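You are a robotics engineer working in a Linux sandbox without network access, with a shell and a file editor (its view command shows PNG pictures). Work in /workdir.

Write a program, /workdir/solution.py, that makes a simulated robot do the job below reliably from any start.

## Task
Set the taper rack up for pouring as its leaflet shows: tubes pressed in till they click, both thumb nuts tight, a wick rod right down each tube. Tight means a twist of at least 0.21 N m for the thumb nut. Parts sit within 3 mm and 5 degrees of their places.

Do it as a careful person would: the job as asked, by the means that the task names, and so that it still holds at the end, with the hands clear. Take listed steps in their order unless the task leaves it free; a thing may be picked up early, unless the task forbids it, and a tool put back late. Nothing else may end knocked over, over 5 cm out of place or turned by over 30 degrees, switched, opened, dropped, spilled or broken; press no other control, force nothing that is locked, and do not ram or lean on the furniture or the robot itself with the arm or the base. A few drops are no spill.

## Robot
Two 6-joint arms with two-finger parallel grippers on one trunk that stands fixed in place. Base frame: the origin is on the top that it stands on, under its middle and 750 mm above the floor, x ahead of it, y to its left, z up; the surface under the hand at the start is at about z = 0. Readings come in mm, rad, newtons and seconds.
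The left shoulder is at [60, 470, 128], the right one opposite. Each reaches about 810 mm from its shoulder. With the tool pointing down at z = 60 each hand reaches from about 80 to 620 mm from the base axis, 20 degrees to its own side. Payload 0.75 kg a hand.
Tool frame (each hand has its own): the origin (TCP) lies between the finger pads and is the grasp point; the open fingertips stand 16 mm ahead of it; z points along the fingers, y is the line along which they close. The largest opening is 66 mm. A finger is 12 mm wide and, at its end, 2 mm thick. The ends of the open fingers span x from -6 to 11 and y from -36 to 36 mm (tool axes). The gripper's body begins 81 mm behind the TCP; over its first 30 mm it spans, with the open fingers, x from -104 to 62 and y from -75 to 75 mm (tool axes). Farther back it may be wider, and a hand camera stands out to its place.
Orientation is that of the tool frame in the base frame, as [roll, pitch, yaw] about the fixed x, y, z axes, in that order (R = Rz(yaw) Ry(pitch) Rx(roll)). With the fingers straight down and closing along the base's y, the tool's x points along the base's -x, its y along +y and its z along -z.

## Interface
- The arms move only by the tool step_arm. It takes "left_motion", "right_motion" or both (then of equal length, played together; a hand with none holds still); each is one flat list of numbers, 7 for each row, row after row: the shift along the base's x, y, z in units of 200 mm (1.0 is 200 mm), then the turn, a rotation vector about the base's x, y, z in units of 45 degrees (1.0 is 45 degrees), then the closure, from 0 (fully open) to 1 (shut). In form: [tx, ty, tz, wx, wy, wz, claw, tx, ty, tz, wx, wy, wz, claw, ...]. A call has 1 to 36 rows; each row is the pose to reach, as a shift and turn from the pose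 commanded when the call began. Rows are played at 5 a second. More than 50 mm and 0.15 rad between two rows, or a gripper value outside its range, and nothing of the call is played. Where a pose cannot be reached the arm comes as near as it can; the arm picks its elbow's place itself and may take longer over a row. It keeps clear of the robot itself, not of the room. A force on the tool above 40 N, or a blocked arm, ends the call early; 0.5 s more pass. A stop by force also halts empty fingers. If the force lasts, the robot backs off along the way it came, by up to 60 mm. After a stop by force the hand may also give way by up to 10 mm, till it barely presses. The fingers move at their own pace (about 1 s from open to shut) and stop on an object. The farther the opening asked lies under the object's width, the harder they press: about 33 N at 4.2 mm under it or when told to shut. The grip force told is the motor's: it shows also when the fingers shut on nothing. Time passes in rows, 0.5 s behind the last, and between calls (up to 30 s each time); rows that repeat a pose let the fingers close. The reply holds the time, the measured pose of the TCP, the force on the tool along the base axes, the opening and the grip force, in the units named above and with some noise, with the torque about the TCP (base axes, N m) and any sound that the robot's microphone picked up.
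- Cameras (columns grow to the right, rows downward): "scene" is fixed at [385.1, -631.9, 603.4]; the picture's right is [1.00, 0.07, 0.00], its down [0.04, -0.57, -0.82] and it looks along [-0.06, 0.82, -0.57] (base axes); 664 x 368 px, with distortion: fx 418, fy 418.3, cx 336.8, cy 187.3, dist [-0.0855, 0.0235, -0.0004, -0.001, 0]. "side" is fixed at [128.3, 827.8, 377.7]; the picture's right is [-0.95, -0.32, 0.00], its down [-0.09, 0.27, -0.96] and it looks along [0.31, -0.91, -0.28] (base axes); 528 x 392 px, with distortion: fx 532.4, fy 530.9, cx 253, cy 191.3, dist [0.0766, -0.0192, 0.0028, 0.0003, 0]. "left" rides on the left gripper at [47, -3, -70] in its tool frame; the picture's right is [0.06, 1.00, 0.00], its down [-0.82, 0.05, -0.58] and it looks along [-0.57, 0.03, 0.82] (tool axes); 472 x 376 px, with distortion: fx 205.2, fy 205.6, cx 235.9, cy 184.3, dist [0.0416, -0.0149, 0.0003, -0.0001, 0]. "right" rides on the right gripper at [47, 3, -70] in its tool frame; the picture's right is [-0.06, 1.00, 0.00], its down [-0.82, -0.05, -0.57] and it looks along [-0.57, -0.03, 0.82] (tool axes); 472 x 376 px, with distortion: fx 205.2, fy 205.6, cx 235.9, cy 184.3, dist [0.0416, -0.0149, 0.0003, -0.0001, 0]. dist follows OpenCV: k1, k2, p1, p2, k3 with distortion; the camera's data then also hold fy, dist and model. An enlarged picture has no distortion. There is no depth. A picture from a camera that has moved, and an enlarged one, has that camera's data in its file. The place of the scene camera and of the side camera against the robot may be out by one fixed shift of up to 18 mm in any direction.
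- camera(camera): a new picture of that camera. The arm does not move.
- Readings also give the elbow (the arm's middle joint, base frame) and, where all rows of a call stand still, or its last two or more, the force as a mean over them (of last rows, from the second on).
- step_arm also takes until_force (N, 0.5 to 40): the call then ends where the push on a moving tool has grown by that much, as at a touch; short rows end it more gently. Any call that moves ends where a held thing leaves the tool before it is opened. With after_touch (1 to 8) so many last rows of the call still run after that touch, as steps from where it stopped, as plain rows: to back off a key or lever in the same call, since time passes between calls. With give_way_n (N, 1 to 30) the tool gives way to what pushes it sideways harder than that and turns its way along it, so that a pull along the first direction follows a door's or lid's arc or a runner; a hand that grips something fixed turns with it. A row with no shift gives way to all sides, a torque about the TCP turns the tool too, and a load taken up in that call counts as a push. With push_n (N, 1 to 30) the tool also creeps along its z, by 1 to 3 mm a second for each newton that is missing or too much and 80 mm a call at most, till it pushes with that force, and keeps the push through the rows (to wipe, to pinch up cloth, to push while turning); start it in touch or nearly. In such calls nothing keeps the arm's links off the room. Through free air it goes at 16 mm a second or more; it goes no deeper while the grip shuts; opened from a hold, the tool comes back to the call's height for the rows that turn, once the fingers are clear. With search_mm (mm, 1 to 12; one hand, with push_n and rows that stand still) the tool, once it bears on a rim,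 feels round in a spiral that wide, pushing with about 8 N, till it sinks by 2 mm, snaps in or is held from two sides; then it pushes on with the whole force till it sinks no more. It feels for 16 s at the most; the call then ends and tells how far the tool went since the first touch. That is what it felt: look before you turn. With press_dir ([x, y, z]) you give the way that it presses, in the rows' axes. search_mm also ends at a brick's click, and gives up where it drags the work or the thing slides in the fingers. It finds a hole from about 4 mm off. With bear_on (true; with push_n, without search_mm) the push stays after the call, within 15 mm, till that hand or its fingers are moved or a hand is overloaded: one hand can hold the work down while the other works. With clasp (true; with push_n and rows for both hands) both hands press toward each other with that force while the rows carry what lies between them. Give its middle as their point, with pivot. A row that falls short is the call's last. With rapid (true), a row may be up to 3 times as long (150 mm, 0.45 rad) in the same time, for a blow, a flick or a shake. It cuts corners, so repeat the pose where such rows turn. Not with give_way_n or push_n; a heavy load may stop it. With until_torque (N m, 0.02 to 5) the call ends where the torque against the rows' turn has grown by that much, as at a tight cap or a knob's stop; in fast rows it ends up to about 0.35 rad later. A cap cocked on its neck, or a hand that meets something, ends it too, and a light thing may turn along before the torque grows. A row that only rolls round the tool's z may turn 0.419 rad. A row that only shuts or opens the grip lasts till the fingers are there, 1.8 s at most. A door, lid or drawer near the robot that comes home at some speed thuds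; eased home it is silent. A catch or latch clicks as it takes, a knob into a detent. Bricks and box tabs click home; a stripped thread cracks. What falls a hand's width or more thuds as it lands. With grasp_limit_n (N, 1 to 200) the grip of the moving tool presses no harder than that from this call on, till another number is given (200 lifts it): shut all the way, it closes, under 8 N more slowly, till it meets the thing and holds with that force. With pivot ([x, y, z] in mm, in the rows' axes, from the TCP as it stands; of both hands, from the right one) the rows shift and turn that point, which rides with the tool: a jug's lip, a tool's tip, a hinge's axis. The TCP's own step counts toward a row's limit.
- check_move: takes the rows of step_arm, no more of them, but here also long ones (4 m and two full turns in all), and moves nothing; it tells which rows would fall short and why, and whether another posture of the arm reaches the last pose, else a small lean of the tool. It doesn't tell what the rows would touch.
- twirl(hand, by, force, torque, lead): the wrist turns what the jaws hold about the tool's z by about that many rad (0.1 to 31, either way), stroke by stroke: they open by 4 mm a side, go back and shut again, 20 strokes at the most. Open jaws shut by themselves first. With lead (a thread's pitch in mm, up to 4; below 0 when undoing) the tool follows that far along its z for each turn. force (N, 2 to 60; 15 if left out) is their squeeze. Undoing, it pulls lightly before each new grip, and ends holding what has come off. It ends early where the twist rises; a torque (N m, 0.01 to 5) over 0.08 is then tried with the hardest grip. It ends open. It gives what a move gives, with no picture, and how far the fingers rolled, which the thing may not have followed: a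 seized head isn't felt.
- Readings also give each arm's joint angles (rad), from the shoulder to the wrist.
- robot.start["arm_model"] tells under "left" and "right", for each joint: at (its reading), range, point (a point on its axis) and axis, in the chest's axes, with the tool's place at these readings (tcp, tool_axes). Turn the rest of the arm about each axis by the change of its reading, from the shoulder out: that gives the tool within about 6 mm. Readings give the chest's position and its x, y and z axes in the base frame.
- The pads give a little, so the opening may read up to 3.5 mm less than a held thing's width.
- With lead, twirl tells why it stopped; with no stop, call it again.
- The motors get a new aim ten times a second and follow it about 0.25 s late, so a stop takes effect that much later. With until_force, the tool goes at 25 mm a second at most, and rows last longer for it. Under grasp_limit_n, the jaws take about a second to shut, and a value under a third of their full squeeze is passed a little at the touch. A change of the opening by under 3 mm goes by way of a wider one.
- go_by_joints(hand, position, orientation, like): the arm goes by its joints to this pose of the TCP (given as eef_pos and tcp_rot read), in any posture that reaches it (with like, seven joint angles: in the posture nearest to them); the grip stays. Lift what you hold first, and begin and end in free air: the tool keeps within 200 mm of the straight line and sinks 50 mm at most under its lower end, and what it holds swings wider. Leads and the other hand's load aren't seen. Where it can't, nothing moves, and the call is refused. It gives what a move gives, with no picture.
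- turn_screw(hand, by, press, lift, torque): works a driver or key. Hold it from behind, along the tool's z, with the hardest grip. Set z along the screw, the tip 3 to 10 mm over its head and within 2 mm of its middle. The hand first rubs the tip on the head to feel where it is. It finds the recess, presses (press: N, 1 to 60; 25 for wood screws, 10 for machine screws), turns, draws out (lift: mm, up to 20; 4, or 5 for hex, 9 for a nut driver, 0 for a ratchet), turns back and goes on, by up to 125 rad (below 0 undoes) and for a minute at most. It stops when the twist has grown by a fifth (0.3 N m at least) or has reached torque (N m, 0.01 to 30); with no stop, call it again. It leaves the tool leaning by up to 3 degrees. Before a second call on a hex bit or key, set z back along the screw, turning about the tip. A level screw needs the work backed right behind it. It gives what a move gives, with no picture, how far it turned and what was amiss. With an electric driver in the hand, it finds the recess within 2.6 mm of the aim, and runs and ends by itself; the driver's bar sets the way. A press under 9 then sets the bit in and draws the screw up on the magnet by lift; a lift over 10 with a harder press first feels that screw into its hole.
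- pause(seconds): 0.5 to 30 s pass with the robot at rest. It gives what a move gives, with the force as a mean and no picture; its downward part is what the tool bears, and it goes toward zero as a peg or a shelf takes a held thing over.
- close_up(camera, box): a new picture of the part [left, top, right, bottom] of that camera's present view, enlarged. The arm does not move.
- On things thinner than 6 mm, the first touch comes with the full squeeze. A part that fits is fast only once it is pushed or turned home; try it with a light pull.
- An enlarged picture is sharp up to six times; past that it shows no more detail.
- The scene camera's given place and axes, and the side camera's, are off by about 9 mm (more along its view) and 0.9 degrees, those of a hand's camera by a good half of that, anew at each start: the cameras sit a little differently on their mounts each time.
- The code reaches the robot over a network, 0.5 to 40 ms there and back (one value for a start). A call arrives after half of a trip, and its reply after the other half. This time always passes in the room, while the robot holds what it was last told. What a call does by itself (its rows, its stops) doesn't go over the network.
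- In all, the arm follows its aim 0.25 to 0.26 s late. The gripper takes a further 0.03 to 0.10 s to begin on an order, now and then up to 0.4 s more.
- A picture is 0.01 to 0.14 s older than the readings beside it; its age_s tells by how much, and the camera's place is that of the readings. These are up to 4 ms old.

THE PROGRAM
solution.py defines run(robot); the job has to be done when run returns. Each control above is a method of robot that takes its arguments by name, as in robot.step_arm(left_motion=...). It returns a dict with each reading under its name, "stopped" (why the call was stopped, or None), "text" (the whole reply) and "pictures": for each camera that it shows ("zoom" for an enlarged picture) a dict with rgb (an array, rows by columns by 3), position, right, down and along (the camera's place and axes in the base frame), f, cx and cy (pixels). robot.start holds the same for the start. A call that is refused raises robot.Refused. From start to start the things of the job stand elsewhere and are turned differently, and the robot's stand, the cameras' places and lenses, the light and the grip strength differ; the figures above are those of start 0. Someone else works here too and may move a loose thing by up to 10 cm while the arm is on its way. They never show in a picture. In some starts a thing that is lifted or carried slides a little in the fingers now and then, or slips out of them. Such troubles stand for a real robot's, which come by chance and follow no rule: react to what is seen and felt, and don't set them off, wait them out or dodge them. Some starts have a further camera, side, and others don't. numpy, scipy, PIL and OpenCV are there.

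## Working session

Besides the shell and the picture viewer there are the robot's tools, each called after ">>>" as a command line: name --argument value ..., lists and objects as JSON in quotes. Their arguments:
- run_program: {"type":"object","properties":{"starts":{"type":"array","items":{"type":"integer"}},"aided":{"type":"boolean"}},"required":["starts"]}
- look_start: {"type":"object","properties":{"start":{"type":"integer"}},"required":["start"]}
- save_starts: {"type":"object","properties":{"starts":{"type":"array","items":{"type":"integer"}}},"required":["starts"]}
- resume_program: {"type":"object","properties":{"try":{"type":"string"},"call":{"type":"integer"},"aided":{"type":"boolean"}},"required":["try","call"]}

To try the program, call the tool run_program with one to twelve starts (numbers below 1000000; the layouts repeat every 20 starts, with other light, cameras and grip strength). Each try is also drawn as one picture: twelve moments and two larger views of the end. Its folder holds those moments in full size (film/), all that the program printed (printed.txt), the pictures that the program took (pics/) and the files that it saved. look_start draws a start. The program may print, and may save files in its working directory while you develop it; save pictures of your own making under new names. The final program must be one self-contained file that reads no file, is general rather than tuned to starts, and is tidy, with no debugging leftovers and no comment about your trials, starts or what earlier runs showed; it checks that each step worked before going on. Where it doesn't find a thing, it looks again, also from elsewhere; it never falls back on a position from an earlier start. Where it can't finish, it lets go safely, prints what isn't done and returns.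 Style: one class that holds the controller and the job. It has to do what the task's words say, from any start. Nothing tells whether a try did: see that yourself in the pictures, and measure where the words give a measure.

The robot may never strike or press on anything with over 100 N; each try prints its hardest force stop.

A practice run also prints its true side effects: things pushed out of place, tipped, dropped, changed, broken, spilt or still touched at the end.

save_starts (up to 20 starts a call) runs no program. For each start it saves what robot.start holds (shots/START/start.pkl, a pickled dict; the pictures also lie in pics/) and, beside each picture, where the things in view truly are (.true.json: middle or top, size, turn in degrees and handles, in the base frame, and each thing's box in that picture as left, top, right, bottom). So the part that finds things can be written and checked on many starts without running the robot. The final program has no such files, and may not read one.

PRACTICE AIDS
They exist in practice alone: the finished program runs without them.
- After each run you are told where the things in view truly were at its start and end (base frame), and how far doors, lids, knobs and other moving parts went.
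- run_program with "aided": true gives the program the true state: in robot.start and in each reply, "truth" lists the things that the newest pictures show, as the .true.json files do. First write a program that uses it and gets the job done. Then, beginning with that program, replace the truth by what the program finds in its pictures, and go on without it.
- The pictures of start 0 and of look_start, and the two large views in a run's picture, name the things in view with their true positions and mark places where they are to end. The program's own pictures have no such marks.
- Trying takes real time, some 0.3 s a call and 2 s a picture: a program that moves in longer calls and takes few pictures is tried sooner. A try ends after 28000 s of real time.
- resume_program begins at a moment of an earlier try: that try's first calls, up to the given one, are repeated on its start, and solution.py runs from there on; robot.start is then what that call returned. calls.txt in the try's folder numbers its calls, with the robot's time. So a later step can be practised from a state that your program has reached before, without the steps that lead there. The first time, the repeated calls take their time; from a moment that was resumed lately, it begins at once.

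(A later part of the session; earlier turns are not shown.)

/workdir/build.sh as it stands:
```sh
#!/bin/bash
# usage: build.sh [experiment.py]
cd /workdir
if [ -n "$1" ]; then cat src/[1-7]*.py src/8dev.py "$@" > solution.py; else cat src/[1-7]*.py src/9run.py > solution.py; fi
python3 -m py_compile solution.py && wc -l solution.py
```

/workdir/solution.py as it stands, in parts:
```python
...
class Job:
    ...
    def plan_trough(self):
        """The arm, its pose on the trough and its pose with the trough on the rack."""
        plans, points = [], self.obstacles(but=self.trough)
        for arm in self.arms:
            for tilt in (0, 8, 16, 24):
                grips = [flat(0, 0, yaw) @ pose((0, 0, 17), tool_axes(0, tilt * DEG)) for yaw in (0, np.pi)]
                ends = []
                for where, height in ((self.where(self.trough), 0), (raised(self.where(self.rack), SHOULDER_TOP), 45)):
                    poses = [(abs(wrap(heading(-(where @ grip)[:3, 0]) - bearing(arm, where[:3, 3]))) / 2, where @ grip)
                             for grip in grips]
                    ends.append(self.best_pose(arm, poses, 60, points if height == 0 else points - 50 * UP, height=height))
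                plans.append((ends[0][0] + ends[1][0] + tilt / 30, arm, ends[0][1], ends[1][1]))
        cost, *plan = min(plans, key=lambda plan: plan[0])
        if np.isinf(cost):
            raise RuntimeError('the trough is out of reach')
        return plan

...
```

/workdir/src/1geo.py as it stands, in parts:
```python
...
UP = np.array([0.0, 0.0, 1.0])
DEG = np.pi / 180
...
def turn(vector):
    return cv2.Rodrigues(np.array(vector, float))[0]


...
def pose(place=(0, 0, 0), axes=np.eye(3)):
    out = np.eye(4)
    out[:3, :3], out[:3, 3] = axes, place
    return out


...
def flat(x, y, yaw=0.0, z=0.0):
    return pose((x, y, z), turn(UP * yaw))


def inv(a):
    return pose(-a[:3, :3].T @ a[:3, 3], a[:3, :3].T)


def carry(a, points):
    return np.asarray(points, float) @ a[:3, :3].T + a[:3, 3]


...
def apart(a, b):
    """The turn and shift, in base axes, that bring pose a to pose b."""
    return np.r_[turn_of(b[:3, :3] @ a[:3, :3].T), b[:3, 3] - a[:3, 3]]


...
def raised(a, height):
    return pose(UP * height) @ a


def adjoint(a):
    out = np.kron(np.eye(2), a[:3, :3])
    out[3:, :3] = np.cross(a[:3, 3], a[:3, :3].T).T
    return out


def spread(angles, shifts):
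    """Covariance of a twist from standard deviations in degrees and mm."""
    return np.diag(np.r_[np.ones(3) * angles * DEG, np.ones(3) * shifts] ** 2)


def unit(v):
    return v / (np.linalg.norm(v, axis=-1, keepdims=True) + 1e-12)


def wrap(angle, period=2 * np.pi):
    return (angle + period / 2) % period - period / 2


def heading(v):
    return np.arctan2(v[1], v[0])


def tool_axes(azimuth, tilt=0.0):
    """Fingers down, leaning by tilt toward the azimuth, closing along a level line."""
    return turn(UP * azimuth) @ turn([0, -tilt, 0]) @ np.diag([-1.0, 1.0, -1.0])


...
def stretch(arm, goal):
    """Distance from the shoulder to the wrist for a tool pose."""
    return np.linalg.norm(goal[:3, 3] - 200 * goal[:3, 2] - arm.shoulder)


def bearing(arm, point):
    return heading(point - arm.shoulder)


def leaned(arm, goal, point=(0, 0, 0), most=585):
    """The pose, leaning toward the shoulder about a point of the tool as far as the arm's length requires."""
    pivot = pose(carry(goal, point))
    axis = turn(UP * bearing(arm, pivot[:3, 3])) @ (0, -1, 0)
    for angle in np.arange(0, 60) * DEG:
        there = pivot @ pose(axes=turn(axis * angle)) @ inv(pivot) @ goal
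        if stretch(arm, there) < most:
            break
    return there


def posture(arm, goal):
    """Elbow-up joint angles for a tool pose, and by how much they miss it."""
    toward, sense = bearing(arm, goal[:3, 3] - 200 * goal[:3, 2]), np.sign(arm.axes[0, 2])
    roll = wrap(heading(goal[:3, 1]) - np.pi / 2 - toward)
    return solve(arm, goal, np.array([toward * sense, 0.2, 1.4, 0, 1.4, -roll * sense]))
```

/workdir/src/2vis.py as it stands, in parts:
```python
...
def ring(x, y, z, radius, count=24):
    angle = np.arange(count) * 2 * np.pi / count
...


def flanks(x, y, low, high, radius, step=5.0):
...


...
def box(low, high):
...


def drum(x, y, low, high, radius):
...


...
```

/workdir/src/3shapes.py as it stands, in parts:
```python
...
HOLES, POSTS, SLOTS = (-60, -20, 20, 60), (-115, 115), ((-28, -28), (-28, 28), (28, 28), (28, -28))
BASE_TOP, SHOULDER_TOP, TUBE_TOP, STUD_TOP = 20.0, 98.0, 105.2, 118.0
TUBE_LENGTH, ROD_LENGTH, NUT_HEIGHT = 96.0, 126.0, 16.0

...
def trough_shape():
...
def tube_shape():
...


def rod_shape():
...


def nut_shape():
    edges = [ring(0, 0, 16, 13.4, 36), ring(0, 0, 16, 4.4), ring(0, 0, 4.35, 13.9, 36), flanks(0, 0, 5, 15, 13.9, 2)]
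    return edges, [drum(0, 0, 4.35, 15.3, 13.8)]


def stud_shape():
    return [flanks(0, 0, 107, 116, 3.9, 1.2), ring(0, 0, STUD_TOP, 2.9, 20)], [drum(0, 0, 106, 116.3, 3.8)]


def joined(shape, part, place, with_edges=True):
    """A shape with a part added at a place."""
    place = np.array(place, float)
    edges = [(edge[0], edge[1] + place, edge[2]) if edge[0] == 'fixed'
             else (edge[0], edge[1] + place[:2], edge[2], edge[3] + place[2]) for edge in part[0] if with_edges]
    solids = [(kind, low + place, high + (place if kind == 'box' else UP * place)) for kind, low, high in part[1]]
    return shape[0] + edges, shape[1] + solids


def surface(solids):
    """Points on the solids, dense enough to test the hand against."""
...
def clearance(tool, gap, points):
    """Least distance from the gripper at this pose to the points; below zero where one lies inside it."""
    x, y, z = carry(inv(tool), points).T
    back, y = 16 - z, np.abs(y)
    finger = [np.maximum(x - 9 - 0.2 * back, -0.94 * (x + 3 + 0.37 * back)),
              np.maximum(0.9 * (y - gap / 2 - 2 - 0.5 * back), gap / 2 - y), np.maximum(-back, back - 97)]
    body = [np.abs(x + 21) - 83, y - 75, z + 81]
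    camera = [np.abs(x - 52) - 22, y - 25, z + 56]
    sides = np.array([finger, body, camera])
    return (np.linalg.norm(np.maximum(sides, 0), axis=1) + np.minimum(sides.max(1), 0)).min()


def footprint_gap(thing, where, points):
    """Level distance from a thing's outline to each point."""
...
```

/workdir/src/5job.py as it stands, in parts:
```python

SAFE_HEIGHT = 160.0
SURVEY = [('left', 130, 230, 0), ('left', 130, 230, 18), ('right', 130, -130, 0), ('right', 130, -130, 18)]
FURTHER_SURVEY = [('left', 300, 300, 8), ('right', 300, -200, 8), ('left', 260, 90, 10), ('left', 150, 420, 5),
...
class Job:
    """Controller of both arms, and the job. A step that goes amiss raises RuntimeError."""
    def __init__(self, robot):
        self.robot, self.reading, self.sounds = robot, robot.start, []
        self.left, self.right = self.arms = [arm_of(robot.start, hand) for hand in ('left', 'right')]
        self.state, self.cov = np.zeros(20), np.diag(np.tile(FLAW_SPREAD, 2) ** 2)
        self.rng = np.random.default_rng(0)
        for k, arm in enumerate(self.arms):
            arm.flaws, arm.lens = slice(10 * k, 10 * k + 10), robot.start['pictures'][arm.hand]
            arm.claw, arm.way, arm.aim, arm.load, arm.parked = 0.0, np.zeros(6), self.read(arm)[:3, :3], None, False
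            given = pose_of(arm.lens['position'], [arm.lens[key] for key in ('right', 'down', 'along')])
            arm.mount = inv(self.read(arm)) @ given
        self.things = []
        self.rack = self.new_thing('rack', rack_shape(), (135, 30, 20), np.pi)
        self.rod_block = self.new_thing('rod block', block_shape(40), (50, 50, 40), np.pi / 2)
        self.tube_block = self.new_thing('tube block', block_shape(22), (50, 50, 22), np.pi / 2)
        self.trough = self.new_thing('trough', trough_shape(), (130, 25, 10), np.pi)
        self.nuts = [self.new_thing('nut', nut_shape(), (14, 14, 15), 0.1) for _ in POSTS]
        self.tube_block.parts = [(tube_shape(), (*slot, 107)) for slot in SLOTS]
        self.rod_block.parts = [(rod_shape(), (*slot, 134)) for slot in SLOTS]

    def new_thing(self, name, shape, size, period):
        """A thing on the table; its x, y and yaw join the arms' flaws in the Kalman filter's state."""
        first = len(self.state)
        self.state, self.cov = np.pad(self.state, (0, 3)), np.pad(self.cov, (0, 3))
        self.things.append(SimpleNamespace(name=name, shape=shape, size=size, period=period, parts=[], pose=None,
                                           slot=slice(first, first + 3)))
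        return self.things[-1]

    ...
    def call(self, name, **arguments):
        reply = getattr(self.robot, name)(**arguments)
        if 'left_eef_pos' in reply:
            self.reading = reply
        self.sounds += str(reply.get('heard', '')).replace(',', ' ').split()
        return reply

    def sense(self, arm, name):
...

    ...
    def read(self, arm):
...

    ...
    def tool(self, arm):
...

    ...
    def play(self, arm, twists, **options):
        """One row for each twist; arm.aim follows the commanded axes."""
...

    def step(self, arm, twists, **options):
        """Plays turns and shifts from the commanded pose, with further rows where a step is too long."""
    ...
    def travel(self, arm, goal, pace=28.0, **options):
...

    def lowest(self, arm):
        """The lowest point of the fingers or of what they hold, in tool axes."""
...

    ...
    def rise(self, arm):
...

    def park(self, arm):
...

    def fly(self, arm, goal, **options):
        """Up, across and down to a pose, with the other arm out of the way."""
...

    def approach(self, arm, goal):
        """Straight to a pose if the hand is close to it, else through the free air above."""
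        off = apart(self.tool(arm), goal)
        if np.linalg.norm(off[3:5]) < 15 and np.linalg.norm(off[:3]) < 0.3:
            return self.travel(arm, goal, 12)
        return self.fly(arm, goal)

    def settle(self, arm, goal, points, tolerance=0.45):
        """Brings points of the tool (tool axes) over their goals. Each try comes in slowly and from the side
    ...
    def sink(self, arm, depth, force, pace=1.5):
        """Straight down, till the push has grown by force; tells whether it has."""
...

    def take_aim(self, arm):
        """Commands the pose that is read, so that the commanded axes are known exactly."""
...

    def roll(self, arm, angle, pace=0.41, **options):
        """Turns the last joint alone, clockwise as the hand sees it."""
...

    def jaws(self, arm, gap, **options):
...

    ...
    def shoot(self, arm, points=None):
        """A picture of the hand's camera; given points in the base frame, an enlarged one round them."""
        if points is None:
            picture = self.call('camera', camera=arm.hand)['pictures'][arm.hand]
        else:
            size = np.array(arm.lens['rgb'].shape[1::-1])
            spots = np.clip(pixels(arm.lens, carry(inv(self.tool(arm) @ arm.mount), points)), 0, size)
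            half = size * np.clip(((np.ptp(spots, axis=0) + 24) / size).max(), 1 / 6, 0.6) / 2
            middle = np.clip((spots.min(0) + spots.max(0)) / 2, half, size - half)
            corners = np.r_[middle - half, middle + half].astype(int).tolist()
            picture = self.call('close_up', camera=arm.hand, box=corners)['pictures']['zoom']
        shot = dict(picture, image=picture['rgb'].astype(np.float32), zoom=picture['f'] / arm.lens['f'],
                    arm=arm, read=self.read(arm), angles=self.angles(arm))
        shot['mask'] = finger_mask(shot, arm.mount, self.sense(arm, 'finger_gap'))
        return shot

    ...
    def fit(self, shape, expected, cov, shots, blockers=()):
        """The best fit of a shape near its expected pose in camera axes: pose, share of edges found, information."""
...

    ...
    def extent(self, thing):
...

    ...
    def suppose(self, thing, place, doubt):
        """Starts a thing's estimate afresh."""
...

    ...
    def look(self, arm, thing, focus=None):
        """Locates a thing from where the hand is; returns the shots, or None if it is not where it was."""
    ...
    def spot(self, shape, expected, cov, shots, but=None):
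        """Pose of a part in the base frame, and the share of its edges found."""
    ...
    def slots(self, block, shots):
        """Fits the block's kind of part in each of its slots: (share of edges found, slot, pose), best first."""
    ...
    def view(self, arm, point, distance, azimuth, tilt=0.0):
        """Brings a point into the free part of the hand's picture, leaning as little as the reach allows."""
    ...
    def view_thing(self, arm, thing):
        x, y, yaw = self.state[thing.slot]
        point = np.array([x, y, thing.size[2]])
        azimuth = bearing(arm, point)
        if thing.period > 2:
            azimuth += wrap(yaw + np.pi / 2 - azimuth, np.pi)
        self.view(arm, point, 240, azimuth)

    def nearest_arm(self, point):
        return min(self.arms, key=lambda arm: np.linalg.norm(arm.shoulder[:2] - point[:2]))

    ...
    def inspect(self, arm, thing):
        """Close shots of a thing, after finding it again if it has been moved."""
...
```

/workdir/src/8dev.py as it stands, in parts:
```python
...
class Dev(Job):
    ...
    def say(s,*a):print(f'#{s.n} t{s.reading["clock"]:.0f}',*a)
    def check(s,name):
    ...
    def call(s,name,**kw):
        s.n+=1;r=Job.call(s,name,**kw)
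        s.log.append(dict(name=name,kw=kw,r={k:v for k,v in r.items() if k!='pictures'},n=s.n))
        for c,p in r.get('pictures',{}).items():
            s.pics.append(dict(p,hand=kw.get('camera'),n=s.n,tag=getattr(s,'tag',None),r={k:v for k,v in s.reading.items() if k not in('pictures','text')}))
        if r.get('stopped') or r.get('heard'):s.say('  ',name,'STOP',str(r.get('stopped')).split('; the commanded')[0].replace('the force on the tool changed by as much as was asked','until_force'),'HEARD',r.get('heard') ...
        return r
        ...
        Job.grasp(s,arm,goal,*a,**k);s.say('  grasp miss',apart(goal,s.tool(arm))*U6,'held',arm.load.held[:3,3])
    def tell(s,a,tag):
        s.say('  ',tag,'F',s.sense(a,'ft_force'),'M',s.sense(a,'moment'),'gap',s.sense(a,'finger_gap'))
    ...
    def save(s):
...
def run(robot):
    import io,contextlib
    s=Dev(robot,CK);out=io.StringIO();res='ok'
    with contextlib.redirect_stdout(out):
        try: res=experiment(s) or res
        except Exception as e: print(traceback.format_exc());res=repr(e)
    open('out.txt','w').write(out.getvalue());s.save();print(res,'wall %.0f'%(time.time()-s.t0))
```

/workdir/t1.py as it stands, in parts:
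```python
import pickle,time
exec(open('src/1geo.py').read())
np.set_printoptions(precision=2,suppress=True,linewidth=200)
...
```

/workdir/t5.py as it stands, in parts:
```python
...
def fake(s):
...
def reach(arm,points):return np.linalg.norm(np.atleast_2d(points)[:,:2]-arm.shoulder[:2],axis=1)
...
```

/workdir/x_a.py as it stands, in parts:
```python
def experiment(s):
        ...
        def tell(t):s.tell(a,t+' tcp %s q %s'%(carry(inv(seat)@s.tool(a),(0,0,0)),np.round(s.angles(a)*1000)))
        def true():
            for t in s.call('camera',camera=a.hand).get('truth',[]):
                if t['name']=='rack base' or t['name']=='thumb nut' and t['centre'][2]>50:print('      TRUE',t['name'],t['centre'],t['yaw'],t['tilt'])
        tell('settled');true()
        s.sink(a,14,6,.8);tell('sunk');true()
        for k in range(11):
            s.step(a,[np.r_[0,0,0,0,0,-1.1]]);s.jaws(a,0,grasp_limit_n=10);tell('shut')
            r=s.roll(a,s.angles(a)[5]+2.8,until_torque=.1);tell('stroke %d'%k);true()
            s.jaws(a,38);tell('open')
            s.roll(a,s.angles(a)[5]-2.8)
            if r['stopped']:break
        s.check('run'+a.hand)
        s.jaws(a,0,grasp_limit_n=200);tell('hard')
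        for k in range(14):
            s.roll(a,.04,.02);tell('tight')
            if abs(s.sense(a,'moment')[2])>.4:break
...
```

```bash
cd /workdir; export OMP_NUM_THREADS=1 OPENBLAS_NUM_THREADS=1; cp -r src old/src_016; python3 - <<'E'
s=open('src/3shapes.py').read()
s=s.replace("""    edges = [ring(0, 0, 16, 13.4, 36), ring(0, 0, 16, 4.4), ring(0, 0, 4.35, 13.9, 36), flanks(0, 0, 5, 15, 13.9, 2)]
    return edges, [drum(0, 0, 4.35, 15.3, 13.8)]
""","""    edges = [ring(0, 0, 16, 13.05, 36), ring(0, 0, 16, 4.3), ring(0, 0, 4.65, 13.55, 36), flanks(0, 0, 5, 15, 13.55, 2)]
    return edges, [drum(0, 0, 4.65, 15.3, 13.45)]
""")
a=s.index('def stud_shape');b=s.index('def joined');s=s[:a]+s[b:]
s=s.replace("TUBE_LENGTH, ROD_LENGTH, NUT_HEIGHT = 96.0, 126.0, 16.0","PLATE_TOP, ROD_TOP, TUBE_LENGTH, ROD_LENGTH, PITCH = 106.0, 140.0, 96.0, 126.0, 1.25")
open('src/3shapes.py','w').write(s)
s=open('src/1geo.py').read()
s=s.replace('''def leaned(''','''def reach(arm, points):
    """Level distance from the shoulder to each point."""
    return np.linalg.norm(np.asarray(points)[..., :2] - arm.shoulder[:2], axis=-1)


def leaned(''')
open('src/1geo.py','w').write(s)
s=open('src/2vis.py').read()
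import re
s=re.sub(r'\breach\b','span',s).replace('reaches','spans')
open('src/2vis.py','w').write(s)
s=open('src/5job.py').read()
s=s.replace("""        reply = getattr(self.robot, name)(**arguments)
""","""        try:
            reply = getattr(self.robot, name)(**arguments)
        except self.robot.Refused as refusal:
            raise RuntimeError(f'the robot refused a call: {refusal}') from refusal
""")
s=s.replace("""        self.sounds += str(reply.get('heard', '')).replace(',', ' ').split()
""","""        heard = str(reply.get('heard'))
        self.latched += heard.count('snap') - heard.count('pop')
""")
s=s.replace("self.robot, self.reading, self.sounds = robot, robot.start, []","self.robot, self.reading = robot, robot.start\n        self.latched, self.tubes_in, self.nuts_on = 0, [], []")
s=s.replace("        return min(self.arms, key=lambda arm: np.linalg.norm(arm.shoulder[:2] - point[:2]))","        return min(self.arms, key=lambda arm: reach(arm, point))")
s=s.replace("point = np.array([x, y, thing.size[2]])","point = np.array([x, y, thing.focus])")
s=s.replace("period=period, parts=[], pose=None,\n                                           slot","period=period, parts=[], pose=None,\n                                           focus=size[2], slot")
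s=s.replace("    def approach(self, arm, goal):\n","    def approach(self, arm, goal):\n")
open('src/5job.py','w').write(s)
E
cat > src/6steps.py <<'E'

    # Gripping and carrying

    def obstacles(self, but=None, axis=None):
        """Points on everything that stands on the table, but for one thing and for what is gripped at an upright axis."""
        points = np.vstack([self.extent(thing) for thing in self.things if thing is not but and thing.pose is not None])
        return points if axis is None else points[np.linalg.norm(points[:, :2] - axis[:2], axis=1) > 13]

    def best_pose(self, arm, poses, gap, points, most=580, height=0):
        """Of (cost, pose) pairs, the cheapest one that the arm reaches, also that much higher, with room for the hand."""
        points, rated = points[np.linalg.norm(points - poses[0][1][:3, 3], axis=1) < 230], []
        for cost, goal in poses:
            length = stretch(arm, raised(goal, height))
            if length < most:
                room = min(clearance(raised(goal, z), gap, points) for z in (0, 12, 30, 60))
                rated.append((cost + max(0, length - 555) / 40 + max(0, 9 - room) / 3 + 10 * (room < 1), goal))
        for cost, goal in sorted(rated, key=lambda pair: pair[0]):
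            angles, miss = posture(arm, goal)
            if miss < 1 and angles[2] < 2.75:
                return cost, goal
        return np.inf, None

    def around(self, arm, point, tilts, span=150):
        """(cost, pose) pairs for the TCP at a point, facing all ways, with these tilts in degrees."""
        return [(abs(off) / 120 + tilt / 40, pose(point, tool_axes(bearing(arm, point) + off * DEG, tilt * DEG)))
                for tilt in tilts for off in range(-span, span + 1, 10)]

    def grasp(self, arm, goal, gap, shape, where, tip, width, but=None):
        """Comes down on a part that stands at pose where, shuts the fingers and checks what they hold."""
        arm.claw, grip = 1 - gap / 66, inv(where) @ goal
        self.approach(arm, leaned(arm, raised(goal, 45)))
        shots = [self.shoot(arm), self.shoot(arm, carry(where, surface(shape[1])))]
        lever = adjoint(pose(grip[:3, 3]))
        where, share = self.spot(shape, where, lever @ spread(0.6, 1.8) @ lever.T, shots, but)
        if share < 0.42:
            raise RuntimeError('the part is no longer where it was seen')
        goal = pose(carry(where, grip[:3, 3]), turn(UP * apart(goal, where @ grip)[2]) @ goal[:3, :3])
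        self.settle(arm, leaned(arm, raised(goal, 34)), (0, 0, 0), 1.0)
        if self.travel(arm, goal, 6, until_force=10)['stopped']:
            raise RuntimeError('the fingers met something on the way down')
        self.jaws(arm, 0, grasp_limit_n=200)
        if not width - 4.5 < self.sense(arm, 'finger_gap') < width + 2:
            raise RuntimeError('the fingers did not shut on the part')
        held = inv(self.tool(arm)) @ where
        held[1, 3] -= carry(held, grip[:3, 3])[1]
        arm.load = SimpleNamespace(shape=shape, held=held, width=width, own_tip=np.array(tip, float), tip=carry(held, tip))

    def lift(self, arm, height):
        self.travel(arm, leaned(arm, raised(self.tool(arm), height), self.lowest(arm), 595), 7)

    def holds(self, arm):
        return arm.load is not None and self.sense(arm, 'finger_gap') > arm.load.width - 6

    def check_load(self, arm, shots, cov):
        """Measures how the part lies in the fingers."""
        load = arm.load
        if not self.holds(arm):
            raise RuntimeError('the part has left the fingers')
        lever = adjoint(pose(inv(load.held)[:3, 3]))
        seen, share, _ = self.fit(load.shape, inv(arm.mount) @ load.held, lever @ cov @ lever.T, shots)
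        if share > 0.45:
            load.held = arm.mount @ seen
            load.tip = carry(load.held, load.own_tip)
        return share > 0.45

    def upright(self, arm, goal, seat):
        """The tool pose nearest to goal that holds the part along the seat's z with its tip at the seat."""
        axis = goal[:3, :3] @ arm.load.held[:3, 2]
        axes = turn(unit(np.cross(axis, seat[:3, 2])) * np.arccos(min(1, axis @ seat[:3, 2]))) @ goal[:3, :3]
        return pose(seat[:3, 3] - axes @ arm.load.tip, axes)

    def tip_from(self, arm, seat):
        return carry(inv(seat) @ self.tool(arm), self.lowest(arm))

    def release(self, arm, gap, height=45):
        self.jaws(arm, gap)
        arm.load = None
        self.lift(arm, height)

    def standing_parts(self, arm, block):
        """Poses of the parts that stand in a block."""
        found = self.slots(block, self.inspect(arm, block))[:len(block.parts)]
        block.parts = [(block.parts[0][0], slot) for _, slot, _ in found]
        return [where for _, _, where in found]

    def plan_pick(self, arm, places, tilt, depth, gap):
        """Cost, number and tool pose of the handiest of these upright parts, gripped that far under its top."""
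        plans = []
        for k, where in enumerate(places):
            poses = self.around(arm, carry(where, (0, 0, -depth)), [tilt])
            cost, goal = self.best_pose(arm, poses, gap, self.obstacles(axis=where[:3, 3]), 590, 40)
            plans.append((cost + reach(arm, where[:3, 3]) / 200, k, goal))
        return min(plans, key=lambda plan: plan[0])

    def take_from(self, arm, block, goal, depth, gap, length, width):
        """Takes a part out of a block, with the tool tilted as at the goal."""
        places = self.standing_parts(arm, block)
        _, k, pick = self.plan_pick(arm, places, np.arccos(-goal[2, 2]) / DEG, depth, gap)
        if pick is None:
            raise RuntimeError(f'the {block.name} is out of reach')
        part = block.parts.pop(k)
        try:
            self.grasp(arm, pick, gap, part[0], places[k], (0, 0, -length), width)
        finally:
            block.parts += [] if arm.load else [part]
        self.lift(arm, 45)

    def add_to_rack(self, shape, place):
        self.rack.shape = joined(self.rack.shape, shape, place)

    def on_rack(self, x, z):
        return self.rack.pose @ pose((x, 0, z))

    # The rack: slid a little toward the robot where its posts or holes are out of easy reach

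    def strain(self, where):
        """By how much the work on a rack that stands there lies beyond the arms' easy reach."""
        posts, holes = (carry(where, [(x, 0, 0) for x in xs]) for xs in (POSTS, HOLES))
        rods = self.where(self.rod_block)[:3, 3]
        far = [np.min([reach(arm, posts) for arm in self.arms], 0).max(), reach(self.left, holes).max(),
               np.min([np.maximum(reach(arm, holes), reach(arm, rods)) for arm in self.arms], 0).max()]
        return np.maximum(np.array(far) - (535, 595, 645), 0) @ (2, 1, 1)

    def plan_slide(self):
        """The best free place for the rack near the one where it was found, or None to leave it."""
        here, points = self.state[self.rack.slot], self.obstacles(but=self.rack)
        trough = [self.where(self.trough)[:3, 3]]
        places = [self.rack.home + (x, y, yaw * DEG) for x in range(-42, 43, 7) for y in range(-42, 43, 7)
                  for yaw in range(-24, 25, 4) if np.hypot(x, y) < 43]
        costs = [self.strain(flat(*place)) + np.abs(place - here) @ (0.1, 0.1, 12) + 12 for place in places]
        least, beside = (min(most, footprint_gap(self.rack, flat(*here), near).min() - 1)
                         for most, near in ((18, points), (66, trough)))
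        for k in np.argsort(costs):
            if costs[k] > self.strain(flat(*here)):
                return None
            way = [flat(*place) for place in np.linspace(here, places[k], 5)]
            if (min(footprint_gap(self.rack, where, points).min() for where in way) > least
                    and footprint_gap(self.rack, way[-1], trough)[0] > beside):
                return way[-1]
        return None

    def slide_rack(self):
        arm, rack = self.left, self.rack
        if not hasattr(rack, 'home'):
            rack.home = self.state[rack.slot].copy()
        for _ in range(2):
            if self.plan_slide() is None:
                return
            self.inspect(arm, rack)
            place, where = self.plan_slide(), self.where(rack)
            if place is None:
                return
            move, points = place @ inv(where), self.obstacles()
            grips = [where @ flat(0, 0, yaw) @ pose((x, 0, 21), tool_axes(0)) for yaw in (0, np.pi) for x in (-28, -20, -12)]
            poses = [(abs(wrap(heading(-grip[:3, 0]) - bearing(arm, grip[:3, 3]))) / 2, grip) for grip in grips
                     if stretch(arm, move @ grip) < 595]
            pick = self.best_pose(arm, poses, 66, points[points[:, 2] > 21], 595, 30)[1] if poses else None
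            if pick is None:
                return
            self.grasp(arm, pick, 66, rack.shape, rack.pose, (0, 0, 0), 60, rack)
            self.travel(arm, raised(move @ self.tool(arm), 2), 4, until_force=15)
            self.suppose(rack, self.state[rack.slot] + apart(where, self.tool(arm) @ arm.load.held)[[3, 4, 2]], (4, 4, 0.05))
            self.release(arm, 66)
            self.inspect(arm, rack)

    # Tubes

    def set_tube(self, x):
        arm, depth = self.left, 15
        poses = self.around(arm, carry(self.where(self.rack), (x, 0, TUBE_TOP - depth)), range(0, 41, 5), 90)
        goal = self.best_pose(arm, poses, 30, self.obstacles(), height=30)[1]
        if goal is None:
            raise RuntimeError('the rack is out of reach')
        if not arm.load:
            self.take_from(arm, self.tube_block, goal, depth, 40, TUBE_LENGTH, 22)
        seat = self.where(self.rack) @ pose((x, 0, BASE_TOP))
        self.fly(arm, leaned(arm, self.upright(arm, goal, raised(seat, 28)), arm.load.tip), until_force=10)
        shots = self.look(arm, self.rack, carry(seat, surface([box((-50, -50, 0), (50, 50, 0)), drum(0, 0, 0, 125, 12)])))
        if not shots:
            self.inspect(arm, self.rack)
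            raise RuntimeError('the rack was not where it had been seen')
        self.check_load(arm, shots, spread((3, 3, 0.01), (2, 2, 6)))
        seat, latched = self.on_rack(x, BASE_TOP), self.latched
        self.settle(arm, self.upright(arm, goal, raised(seat, 4)), arm.load.tip)
        for depth, force in ((26, 9), (8, 12)):
            self.sink(arm, depth, force)
            if self.latched > latched:
                self.release(arm, 30)
                self.tubes_in.append(x)
                self.add_to_rack(tube_shape(), (x, 0, TUBE_TOP))
                return
        raise RuntimeError('the tube does not click in')

    def press_tubes(self):
        """Presses on the rim of one tube after the other till every one that was heard to pop out has clicked again."""
        arm = self.left
        for x in self.tubes_in * 2:
            if self.latched >= len(self.tubes_in):
                return
            arm.claw, tips = 1 - 13 / 66, np.array([3.0, 0.0, 16.0])
            self.inspect(arm, self.rack)
            poses = [(cost, goal @ pose(-tips)) for cost, goal in
                     self.around(arm, self.on_rack(x, TUBE_TOP + 3)[:3, 3], range(0, 21, 4), 90)]
            goal = self.best_pose(arm, poses, 13, self.obstacles(but=self.rack), 595, 25)[1]
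            self.fly(arm, raised(goal, 25))
            self.settle(arm, raised(goal, 12), tips)
            self.sink(arm, 24, 11)
            self.lift(arm, 40)
        if self.latched < len(self.tubes_in):
            raise RuntimeError('a tube that has popped out does not click in again')
E
cat > src/7more.py <<'E'

    # Trough

    def plan_trough(self, arms):
        """The arm, its pose on the trough and its pose with the trough on the rack."""
        plans, points = [], self.obstacles(but=self.trough)
        for arm in arms:
            for tilt in (0, 8, 16, 24):
                grips = [flat(0, 0, yaw) @ pose((0, 0, 17), tool_axes(0, tilt * DEG)) for yaw in (0, np.pi)]
                ends = []
                for where, height in ((self.where(self.trough), 0), (raised(self.where(self.rack), SHOULDER_TOP), 45)):
                    poses = [(abs(wrap(heading(-(where @ grip)[:3, 0]) - bearing(arm, where[:3, 3]))) / 2, where @ grip)
                             for grip in grips]
                    ends.append(self.best_pose(arm, poses, 60, points if height == 0 else points - 50 * UP, height=height))
                plans.append((ends[0][0] + ends[1][0] + tilt / 30, arm, ends[0][1], ends[1][1]))
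        cost, *plan = min(plans, key=lambda plan: plan[0])
        if np.isinf(cost):
            raise RuntimeError('the trough is out of reach')
        return plan

    def take_trough(self):
        trough = self.trough
        self.inspect(self.plan_trough(self.arms)[0], trough)
        arm, pick, trough.place = self.plan_trough(self.arms)
        self.grasp(arm, trough.pose @ inv(self.where(trough)) @ pick, 62, trough.shape, trough.pose, (0, 0, 0), 49.6, trough)
        trough.pose = None
        self.lift(arm, 45)

    def set_trough(self):
        if not self.carrier():
            self.take_trough()
        arm, ends = self.carrier(), [(x, 0, 0) for x in POSTS]
        self.check_load(arm, self.inspect(arm, self.rack)[:1], spread((0.5, 3, 0.5), (2, 0.5, 2)))
        held = arm.load.held
        seats = [self.on_rack(0, SHOULDER_TOP) @ flat(0, 0, yaw) for yaw in (0, np.pi)]
        seat = max(seats, key=lambda seat: seat[:3, 0] @ (self.trough.place @ held)[:3, 0])
        self.fly(arm, raised(seat @ inv(held), 36))
        self.settle(arm, raised(seat @ inv(held), 27), carry(held, ends), 0.6)
        self.sink(arm, 18, 6)
        if carry(inv(seat) @ self.tool(arm) @ held, ends)[:, 2].max() > 14:
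            raise RuntimeError('the trough does not go down over the studs')
        self.release(arm, 62)
        self.add_to_rack(trough_shape(), (0, 0, SHOULDER_TOP))
        self.rack.focus = 80

    def carrier(self):
        return next((arm for arm in self.arms if arm.load), None)

    # Thumb nuts

    def plan_nut(self, arm, nut, tilts):
        poses = self.around(arm, carry(nut.pose, (0, 0, 20.5)), tilts)
        return self.best_pose(arm, poses, 42, self.obstacles(but=nut), 595, 20)

    def take_nut(self, arm, nut, tilts):
        self.inspect(arm, nut)
        goal = self.plan_nut(arm, nut, tilts)[1]
        if goal is None:
            raise RuntimeError('a nut is out of reach')
        self.grasp(arm, goal, 42, nut.shape, nut.pose, (0, 0, 0), 27.8, nut)
        nut.pose, arm.load.thing = None, nut
        self.lift(arm, 45)

    def free_place(self, arms):
        """A place on the table with room for the hand all round, in easy reach of these arms."""
        points = self.obstacles()
        places = np.array([(x, y, 0) for x in range(140, 381, 15) for y in range(-160, 321, 15)], float)
        room = np.array([(np.linalg.norm(points[:, :2] - place[:2], axis=1) - points[:, 2] * 0.7).min() for place in places])
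        lengths = np.array([reach(arm, places) for arm in arms])
        return places[np.argmax(np.minimum(room, 60) - np.maximum(np.abs(lengths - 400) - 130, 0).sum(0) - lengths.sum(0) / 100)]

    def put_down(self, arm, arms):
        """Sets what the hand holds on a free place of the table."""
        place, tilt = self.free_place(arms), np.arccos(min(1, -arm.load.held[2, 2]))
        goal = self.upright(arm, pose(place, tool_axes(bearing(arm, place), tilt)), pose(place))
        self.fly(arm, raised(goal, 14), until_force=8)
        self.sink(arm, 28, 5)
        where = self.tool(arm) @ arm.load.held
        self.release(arm, min(66, arm.load.width + 14))
        return where

    def fetch_nut(self, arm):
        """Takes a nut straight from above; one that cannot be had like that is first set down in the open."""
        loose = [nut for nut in self.nuts if nut.pose is not None]
        if not loose:
            raise RuntimeError('no loose nut is known')
        rated = [(self.plan_nut(arm, nut, [0])[0], reach(arm, nut.pose[:3, 3]), nut) for nut in loose]
        cost, _, nut = min(rated, key=lambda entry: 1000 * (entry[0] > 4) + entry[1])
        if cost > 4:
            tilts = range(0, 31, 10)
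            helper = min(self.arms, key=lambda helper: self.plan_nut(helper, nut, tilts)[0])
            self.take_nut(helper, nut, tilts)
            nut.pose = self.put_down(helper, [arm, helper])
            self.suppose(nut, (*nut.pose[:2, 3], 0), (4, 4, 0.1))
        self.take_nut(arm, nut, [0])

    def start_nut(self, arm, x):
        """Puts a nut on the plain end of a stud."""
        if not arm.load:
            self.fetch_nut(arm)
        top = carry(self.where(self.rack), (x, 0, STUD_TOP))
        azimuth = bearing(arm, top) + wrap(self.state[self.rack.slot][2] + np.pi / 2 - bearing(arm, top), np.pi)
        self.view(arm, top, 150, azimuth)
        self.take_aim(arm)
        if not self.look(arm, self.rack, top + surface([box((-40, -40, -12), (40, 40, -12))])):
            self.inspect(arm, self.rack)
            raise RuntimeError('the rack was not where it had been seen')
        close = self.shoot(arm, carry(self.tool(arm) @ arm.load.held, surface(arm.load.shape[1])))
        self.check_load(arm, [close], spread((2, 2, 0.01), 2))
        stud = self.on_rack(x, STUD_TOP)
        goal = self.upright(arm, pose(top, tool_axes(azimuth)), stud)
        self.travel(arm, leaned(arm, raised(goal, 14), arm.load.tip, 605), 10)
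        self.settle(arm, raised(goal, 4), arm.load.tip, 0.6)
        self.sink(arm, 14, 6, 0.8)
        if self.tip_from(arm, stud)[2] > -2.2:
            raise RuntimeError('the nut does not go on its stud')
        self.nuts_on.append(x)
        arm.load = None

    def wrist_room(self, arm, way):
        """How far the last joint can still turn clockwise (way 1) or back (way -1), with that sign."""
        return 2.8 * way - np.sign(arm.axes[5] @ arm.tool[:3, 2]) * self.angles(arm)[5]

    def new_grip(self, arm, stud, bottom, force):
        """Opens, winds the wrist back, follows the nut down and grips it with that force."""
        self.jaws(arm, 42)
        self.roll(arm, self.wrist_room(arm, -1))
        drop = np.clip(self.tip_from(arm, stud)[2] - bottom - 4.5, -1.0, 2.2)
        self.step(arm, [np.r_[np.zeros(5), -drop]])
        self.jaws(arm, 0, grasp_limit_n=force)
        if not 23 < self.sense(arm, 'finger_gap') < 31:
            raise RuntimeError('the nut is not between the fingers')

    def tighten(self, arm):
        """Turns in small steps till the twist is well over the mark or the pads slip; returns the twist in N m."""
        twists = [0.0]
        while len(twists) < 16 and max(twists) < 0.37 and (len(twists) < 6 or max(twists) > 0.12):
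            self.play(arm, [np.r_[arm.aim[:, 2] * angle, 0, 0, 0] for angle in (0.02, 0.04, 0.04, 0.04, 0.04)])
            twists.append(self.sense(arm, 'moment')[2])
        return np.mean(sorted(twists)[-2:]) - WRIST_FRICTION

    def set_nut(self, x):
        arm = self.nearest_arm(carry(self.where(self.rack), (x, 0, 0)))
        self.start_nut(arm, x)
        stud, bottom, seated = self.on_rack(x, STUD_TOP), -4.0, PLATE_TOP - STUD_TOP
        self.jaws(arm, 0, grasp_limit_n=10)
        for _ in range(14):
            angle, near = self.wrist_room(arm, 1), bottom < seated + 2
            stopped = self.roll(arm, angle, **({'until_torque': 0.1} if near else {}))['stopped']
            bottom -= angle * PITCH / (2 * np.pi)
            if stopped or bottom < seated - 0.3:
                self.new_grip(arm, stud, seated, 200)
                twist = self.tighten(arm)
                if twist > 0.225:
                    self.release(arm, 44)
                    self.add_to_rack(nut_shape(), (x, 0, PLATE_TOP))
                    return twist
            self.new_grip(arm, stud, max(bottom - 0.5, seated), 10)
        raise RuntimeError('the nut does not get tight')

    # Wick rods

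    def plan_rod(self, x):
        """Cost, arm and tool pose for letting a rod down a tube."""
        block, plans = self.rod_block, []
        places = [self.where(block) @ pose(slot) for _, slot in block.parts]
        point, points = carry(self.where(self.rack), (x, 0, ROD_RELEASE - ROD_GRIP)), self.obstacles()
        for arm in [self.carrier()] if self.carrier() else self.arms:
            for tilt in [np.arccos(-arm.load.held[2, 2]) / DEG] if arm.load else range(15, 56, 5):
                cost, goal = self.best_pose(arm, self.around(arm, point, [tilt], 40), 26, points, 595, 92)
                if goal is not None and not arm.load:
                    cost += self.plan_pick(arm, places, tilt, ROD_GRIP, 26)[0]
                plans.append((cost, arm, goal))
        return min(plans, key=lambda plan: plan[0])

    def set_rod(self, x):
        cost, arm, goal = self.plan_rod(x)
        if np.isinf(cost):
            raise RuntimeError('a tube is out of reach')
        if not arm.load:
            self.take_from(arm, self.rod_block, goal, ROD_GRIP, 26, ROD_LENGTH, 12)
        tilt, mouth = np.arccos(-goal[2, 2]), carry(self.where(self.rack), (x, 0, TUBE_TOP))
        self.view(arm, mouth, 185 / np.cos(tilt + 0.2), heading(goal[:3, 2]), tilt)
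        shots = self.look(arm, self.rack)
        if not shots:
            self.inspect(arm, self.rack)
            raise RuntimeError('the rack was not where it had been seen')
        close = self.shoot(arm, carry(self.tool(arm) @ arm.load.held, surface(arm.load.shape[1])))
        self.check_load(arm, [shots[0], close], spread((1.5, 1.5, 0.01), (1, 1, 3)))
        mouth = self.on_rack(x, TUBE_TOP)
        goal = self.upright(arm, goal, mouth)
        self.fly(arm, leaned(arm, raised(goal, 30), arm.load.tip, 600))
        self.settle(arm, leaned(arm, raised(goal, 14), arm.load.tip, 600), arm.load.tip, 1.2)
        depth = ROD_LENGTH + TUBE_TOP - ROD_RELEASE
        for part in (0.3, 1):
            if self.travel(arm, raised(goal, -depth * part), 5, until_force=7)['stopped']:
                raise RuntimeError('the rod met something on the way down')
        self.release(arm, 26)
        self.add_to_rack(rod_shape(), (x, 0, ROD_TOP))
E
python3 - <<'E'
s=open('/workdir/src/5job.py').read()
s=s.replace("SAFE_HEIGHT = 160.0\n","SAFE_HEIGHT, ROD_GRIP, ROD_RELEASE, WRIST_FRICTION = 160.0, 9.0, 162.0, 0.05\n")
open('/workdir/src/5job.py','w').write(s)
s=open('/workdir/src/3shapes.py').read()
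s=s.replace("np.minimum(sides.max(1), 0)).min()","np.minimum(sides.max(1), 0)).min(initial=99)")
open('/workdir/src/3shapes.py','w').write(s)
E
cat > t6.py <<'E'
from t5 import *
for s in range(20):
    j=fake(s);j.rack.home=j.state[j.rack.slot].copy();t0=time.time();p=j.plan_slide();o=''
    if p is not None:d=apart(j.where(j.rack),p)[[3,4,2]];j.state[j.rack.slot]+=d;j.rack.pose=p;o=(d*(1,1,1/DEG)).round()
    t1=time.time()-t0
    for x in HOLES:j.add_to_rack(tube_shape(),(x,0,TUBE_TOP))
    j.tube_block.parts=[]
    a,pk,pl=j.plan_trough(j.arms);P=j.obstacles(but=j.trough);tr='%s t%.0f room %.0f'%(a.hand[0],np.arccos(-pk[2,2])/DEG,clearance(pk,60,P));j.trough.pose=None;j.add_to_rack(trough_shape(),(0,0,SHOULDER_TOP))
    N=[]
    for x in POSTS:
        a=j.nearest_arm(carry(j.where(j.rack),(x,0,0)));N+=[a.hand[0]+'%.0f'%reach(a,carry(j.where(j.rack),(x,0,0)))+str([round(float(j.plan_nut(a,n,[0])[0]),1) for n in j.nuts])]
    for n in j.nuts:n.pose=None
    R=[];t0=time.time()
    for x in sorted(HOLES,key=lambda x:-reach(j.right,carry(j.where(j.rack),(x,0,0)))):
        c,a,g=j.plan_rod(x)
        if g is None or np.isinf(c):R+=['none'];continue
        t=np.arccos(-g[2,2])/DEG;R+=['%s%.0f/%.1f'%(a.hand[0],t,c)]
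        k=j.plan_pick(a,[j.where(j.rod_block)@pose(sl) for _,sl in j.rod_block.parts],t,9,26)[1];j.rod_block.parts.pop(k);j.add_to_rack(rod_shape(),(x,0,ROD_TOP))
    print(s,o,'%.1fs'%t1,'trough',tr,'nuts',*N,'rods',*R,'%.1fs'%(time.time()-t0))
E
python3 t6.py
```

```text
0 [-35. -21.  12.] 0.7s trough l t8 room 99 nuts l445[0.2, 0.2] r531[inf, 1.0] rods r50/4.8 r45/4.4 r35/4.2 r30/3.9 7.1s/workdir/t6.py:11: DeprecationWarning: Conversion of an array with ndim > 0 to a scalar is deprecated, and will error in future. Ensure you extract a single element from your array before performing this operation. (Deprecated NumPy 1.25.)
  a=j.nearest_arm(carry(j.where(j.rack),(x,0,0)));N+=[a.hand[0]+'%.0f'%reach(a,carry(j.where(j.rack),(x,0,0)))+str([round(float(j.plan_nut(a,n,[0])[0]),1) for n in j.nuts])]
Traceback (most recent call last):
  File "/workdir/t6.py", line 11, in <module>
    a=j.nearest_arm(carry(j.where(j.rack),(x,0,0)));N+=[a.hand[0]+'%.0f'%reach(a,carry(j.where(j.rack),(x,0,0)))+str([round(float(j.plan_nut(a,n,[0])[0]),1) for n in j.nuts])]
                                                                                                                                  ~~~~~~~~~~^^^^^^^^^
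  File "src", line 1214, in plan_nut
  File "src", line 42, in carry
TypeError: 'NoneType' object is not subscriptable
```

```bash
cd /workdir; export OMP_NUM_THREADS=1 OPENBLAS_NUM_THREADS=1; sed -i '/^def reach/d' t5.py; sed -i 's/for n in j.nuts\])\]/for n in j.nuts if n.pose is not None])]/' t6.py; python3 t6.py
```

```text
0 [-35. -21.  12.] 0.6s trough l t8 room 99 nuts l445[0.2, 0.2] r531[inf, 1.0] rods r50/4.8 r45/4.4 r35/4.2 r30/3.9 7.5s
1 [-42.   0. -16.] 0.7s trough l t8 room 81 nuts l427[inf] r530[0.0] rods r45/4.4 r40/3.9 r35/3.9 r25/3.6 8.9s
2  0.5s trough l t0 room 51 nuts l411[15.9, 0.0] r524[inf, 0.2] rods r50/4.7 r40/4.4 r35/4.2 r25/4.0 7.3s
3 [-35. -14.   4.] 0.7s trough l t8 room 41 nuts r507[inf, 0.0] l419[0.0, 0.3] rods r50/4.6 r40/4.2 r30/4.0 r25/3.7 8.2s
4 [-28. -28.   8.] 0.6s trough l t8 room 55 nuts l435[0.0, inf] r506[inf, 0.5] rods r50/4.8 r40/4.5 r35/4.2 r25/3.8 7.8s
5  0.6s trough l t0 room 15 nuts l360[0.0, inf] r528[inf, 15.0] rods l25/4.2 r50/4.5 r40/4.2 r30/4.0 8.7s
6 [-21. -35. -12.] 0.3s trough l t16 room 13 nuts l456[0.0, inf] r522[inf, 14.4] rods r50/5.1 r45/4.6 r35/4.3 r30/4.1 6.8s
7 [-42.  -7.  24.] 0.8s trough l t8 room 48 nuts l429[0.0, 15.7] r524[inf, 14.9] rods r50/5.0 r45/4.7 r35/4.3 r30/4.2 6.5s
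8 [ -7. -42.   4.] 0.7s trough l t8 room 38 nuts l446[0.0, inf] r507[inf, 0.6] rods r50/4.6 r40/4.3 r30/4.1 r25/3.8 7.0s
9  0.6s trough l t0 room 65 nuts l492[0.0, 14.5] l524[0.0, 14.5] rods r40/4.4 r35/4.0 r25/3.9 r20/3.5 10.4s
10 [-21. -28. -12.] 0.7s trough l t24 room 10 nuts r523[inf, 0.0] l435[0.0, 0.0] rods r45/4.3 r40/4.0 r30/3.8 r25/3.5 9.2s
11 [ 0. 28.  0.] 0.6s trough l t0 room 85 nuts l402[0.0, inf] l535[0.0, inf] rods l35/4.9 l45/5.7 l45/5.7 r55/5.3 4.2s
12 [-42.   0. -24.] 0.7s trough l t0 room 8 nuts r556[inf, 0.0] l405[0.0, inf] rods r55/5.6 r50/5.2 r45/4.8 r35/4.6 7.4s
13 [-21.   0.   4.] 0.7s trough l t24 room 8 nuts l419[0.0, 18.7] l533[0.0, 18.7] rods r50/4.3 r45/4.1 r40/4.1 r35/3.9 9.2s
14 [ -7. -35.   0.] 0.7s trough l t8 room 65 nuts l445[15.4, inf] r509[inf, 0.2] rods r50/4.4 r40/4.1 r30/3.8 r25/3.6 8.2s
15 [ 0. 21.  0.] 0.4s trough l t0 room 99 nuts l535[0.0, 0.0] l353[0.0, 0.0] rods l25/4.2 l25/4.5 l35/5.2 l40/5.4 5.1s
16  0.8s trough l t0 room 98 nuts l329[0.0, 1.2] l532[0.0, 1.2] rods l35/4.9 l45/5.7 r55/5.8 r50/5.5 4.6s
17 [-28. -28.  16.] 0.6s trough l t16 room 8 nuts l443[0.0, 0.0] r495[inf, 0.0] rods r50/4.5 r40/4.2 r30/3.8 r20/3.6 8.8s
18 [ 0. 28.  0.] 0.6s trough l t0 room 45 nuts l343[0.2, 0.0] l535[0.2, 0.0] rods l35/4.9 l40/5.5 r50/4.9 r40/4.7 4.4s
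19 [-35. -21.   4.] 0.6s trough l t8 room 26 nuts l448[0.0, 0.0] r503[inf, 0.0] rods r50/4.2 r40/3.9 r30/3.5 r25/3.4 8.6s
```

```bash
cd /workdir; export OMP_NUM_THREADS=1 OPENBLAS_NUM_THREADS=1; cat > src/7zrun.py <<'E'

    # The job

    def recover(self):
        """After a mishap: lets go of what is not properly held and lifts the hands."""
        for arm in self.arms:
            if not self.holds(arm):
                arm.load = None
                if not arm.parked:
                    self.jaws(arm, self.sense(arm, 'finger_gap') + 12, grasp_limit_n=200)
            self.rise(arm)

    def persist(self, step, *arguments, tries=4):
        for left in reversed(range(tries)):
            try:
                return step(*arguments)
            except RuntimeError as mishap:
                print(f'{step.__name__}: {mishap}')
                self.recover()
                if not left:
                    raise

    def run(self):
        self.persist(self.survey)
        self.persist(self.slide_rack)
        for x in sorted(HOLES, key=lambda x: -reach(self.left, carry(self.where(self.rack), (x, 0, 0)))):
            self.persist(self.set_tube, x, tries=6)
        self.persist(self.press_tubes)
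        self.persist(self.set_trough)
        self.persist(self.press_tubes)
        for x in sorted(POSTS, key=lambda x: reach(self.left, carry(self.where(self.rack), (x, 0, 0)))):
            print('twist', self.persist(self.set_nut, x, tries=6))
        self.persist(self.press_tubes)
        for x in sorted(HOLES, key=lambda x: -reach(self.right, carry(self.where(self.rack), (x, 0, 0)))):
            self.persist(self.set_rod, x)
        self.inspect(self.left, self.rack)
        for arm in self.arms:
            self.park(arm)
E
cat > src/9run.py <<'E'


def run(robot):
    Job(robot).run()
E
python3 - <<'E'
s=open('/workdir/src/8dev.py').read()
s=s.replace("""    def tell(s,a,tag):""","""    def sink(s,arm,*a,**k):
        T=s.tool(arm);r=Job.sink(s,arm,*a,**k);s.say('  sink',a,apart(T,s.tool(arm))[3:],'F',s.sense(arm,'ft_force'),'latched',s.latched);return r
    def tip_from(s,arm,seat):
        r=Job.tip_from(s,arm,seat);s.say('  tip',r);return r
    def roll(s,arm,angle,*a,**k):
        r=Job.roll(s,arm,angle,*a,**k)
        if angle>0:s.tell(arm,'stroke %.1f'%angle)
        return r
    def tighten(s,arm):
        n=len(s.log);r=Job.tighten(s,arm);s.say('  tighten',[l['r'][arm.hand+'_moment'][2] for l in s.log[n:]],'F',s.sense(arm,'ft_force'));return r
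    def persist(s,step,*a,**k):
        s.say('=====',step.__name__,a)
        if step.__name__ in s.cks:s.check(step.__name__+'_'.join(map(str,a)))
        return Job.persist(s,step,*a,**k)
    cks=('set_trough','set_nut','set_rod')
    def truths(s,r):
        for t in r.get('truth',[]):
            k=(t['name'],tuple(t['centre']),t['tilt'])
            if k not in s.__dict__.setdefault('seen_truth',set()):
                s.seen_truth.add(k)
                if s.n>40:print('      TRUE',t['name'],t['centre'],t['yaw'],t['tilt'],t['foot_top_z'])
    def tell(s,a,tag):""")
s=s.replace("        if r.get('stopped') or r.get('heard')","        s.truths(r)\n        if r.get('stopped') or r.get('heard')")
s=s.replace("s.save();print(res,'wall %.0f'%(time.time()-s.t0))","s.save();print(res,'wall %.0f'%(time.time()-s.t0),'latched',s.latched,*[l for l in out.getvalue().split('\\n') if l[:1].isalpha() and l[0].islower()],sep=' | ')")
open('/workdir/src/8dev.py','w').write(s)
E
cat > x_a.py <<'E'
def experiment(s):
    s.run()
E
./build.sh x_a.py
```

```text
1478 solution.py
```

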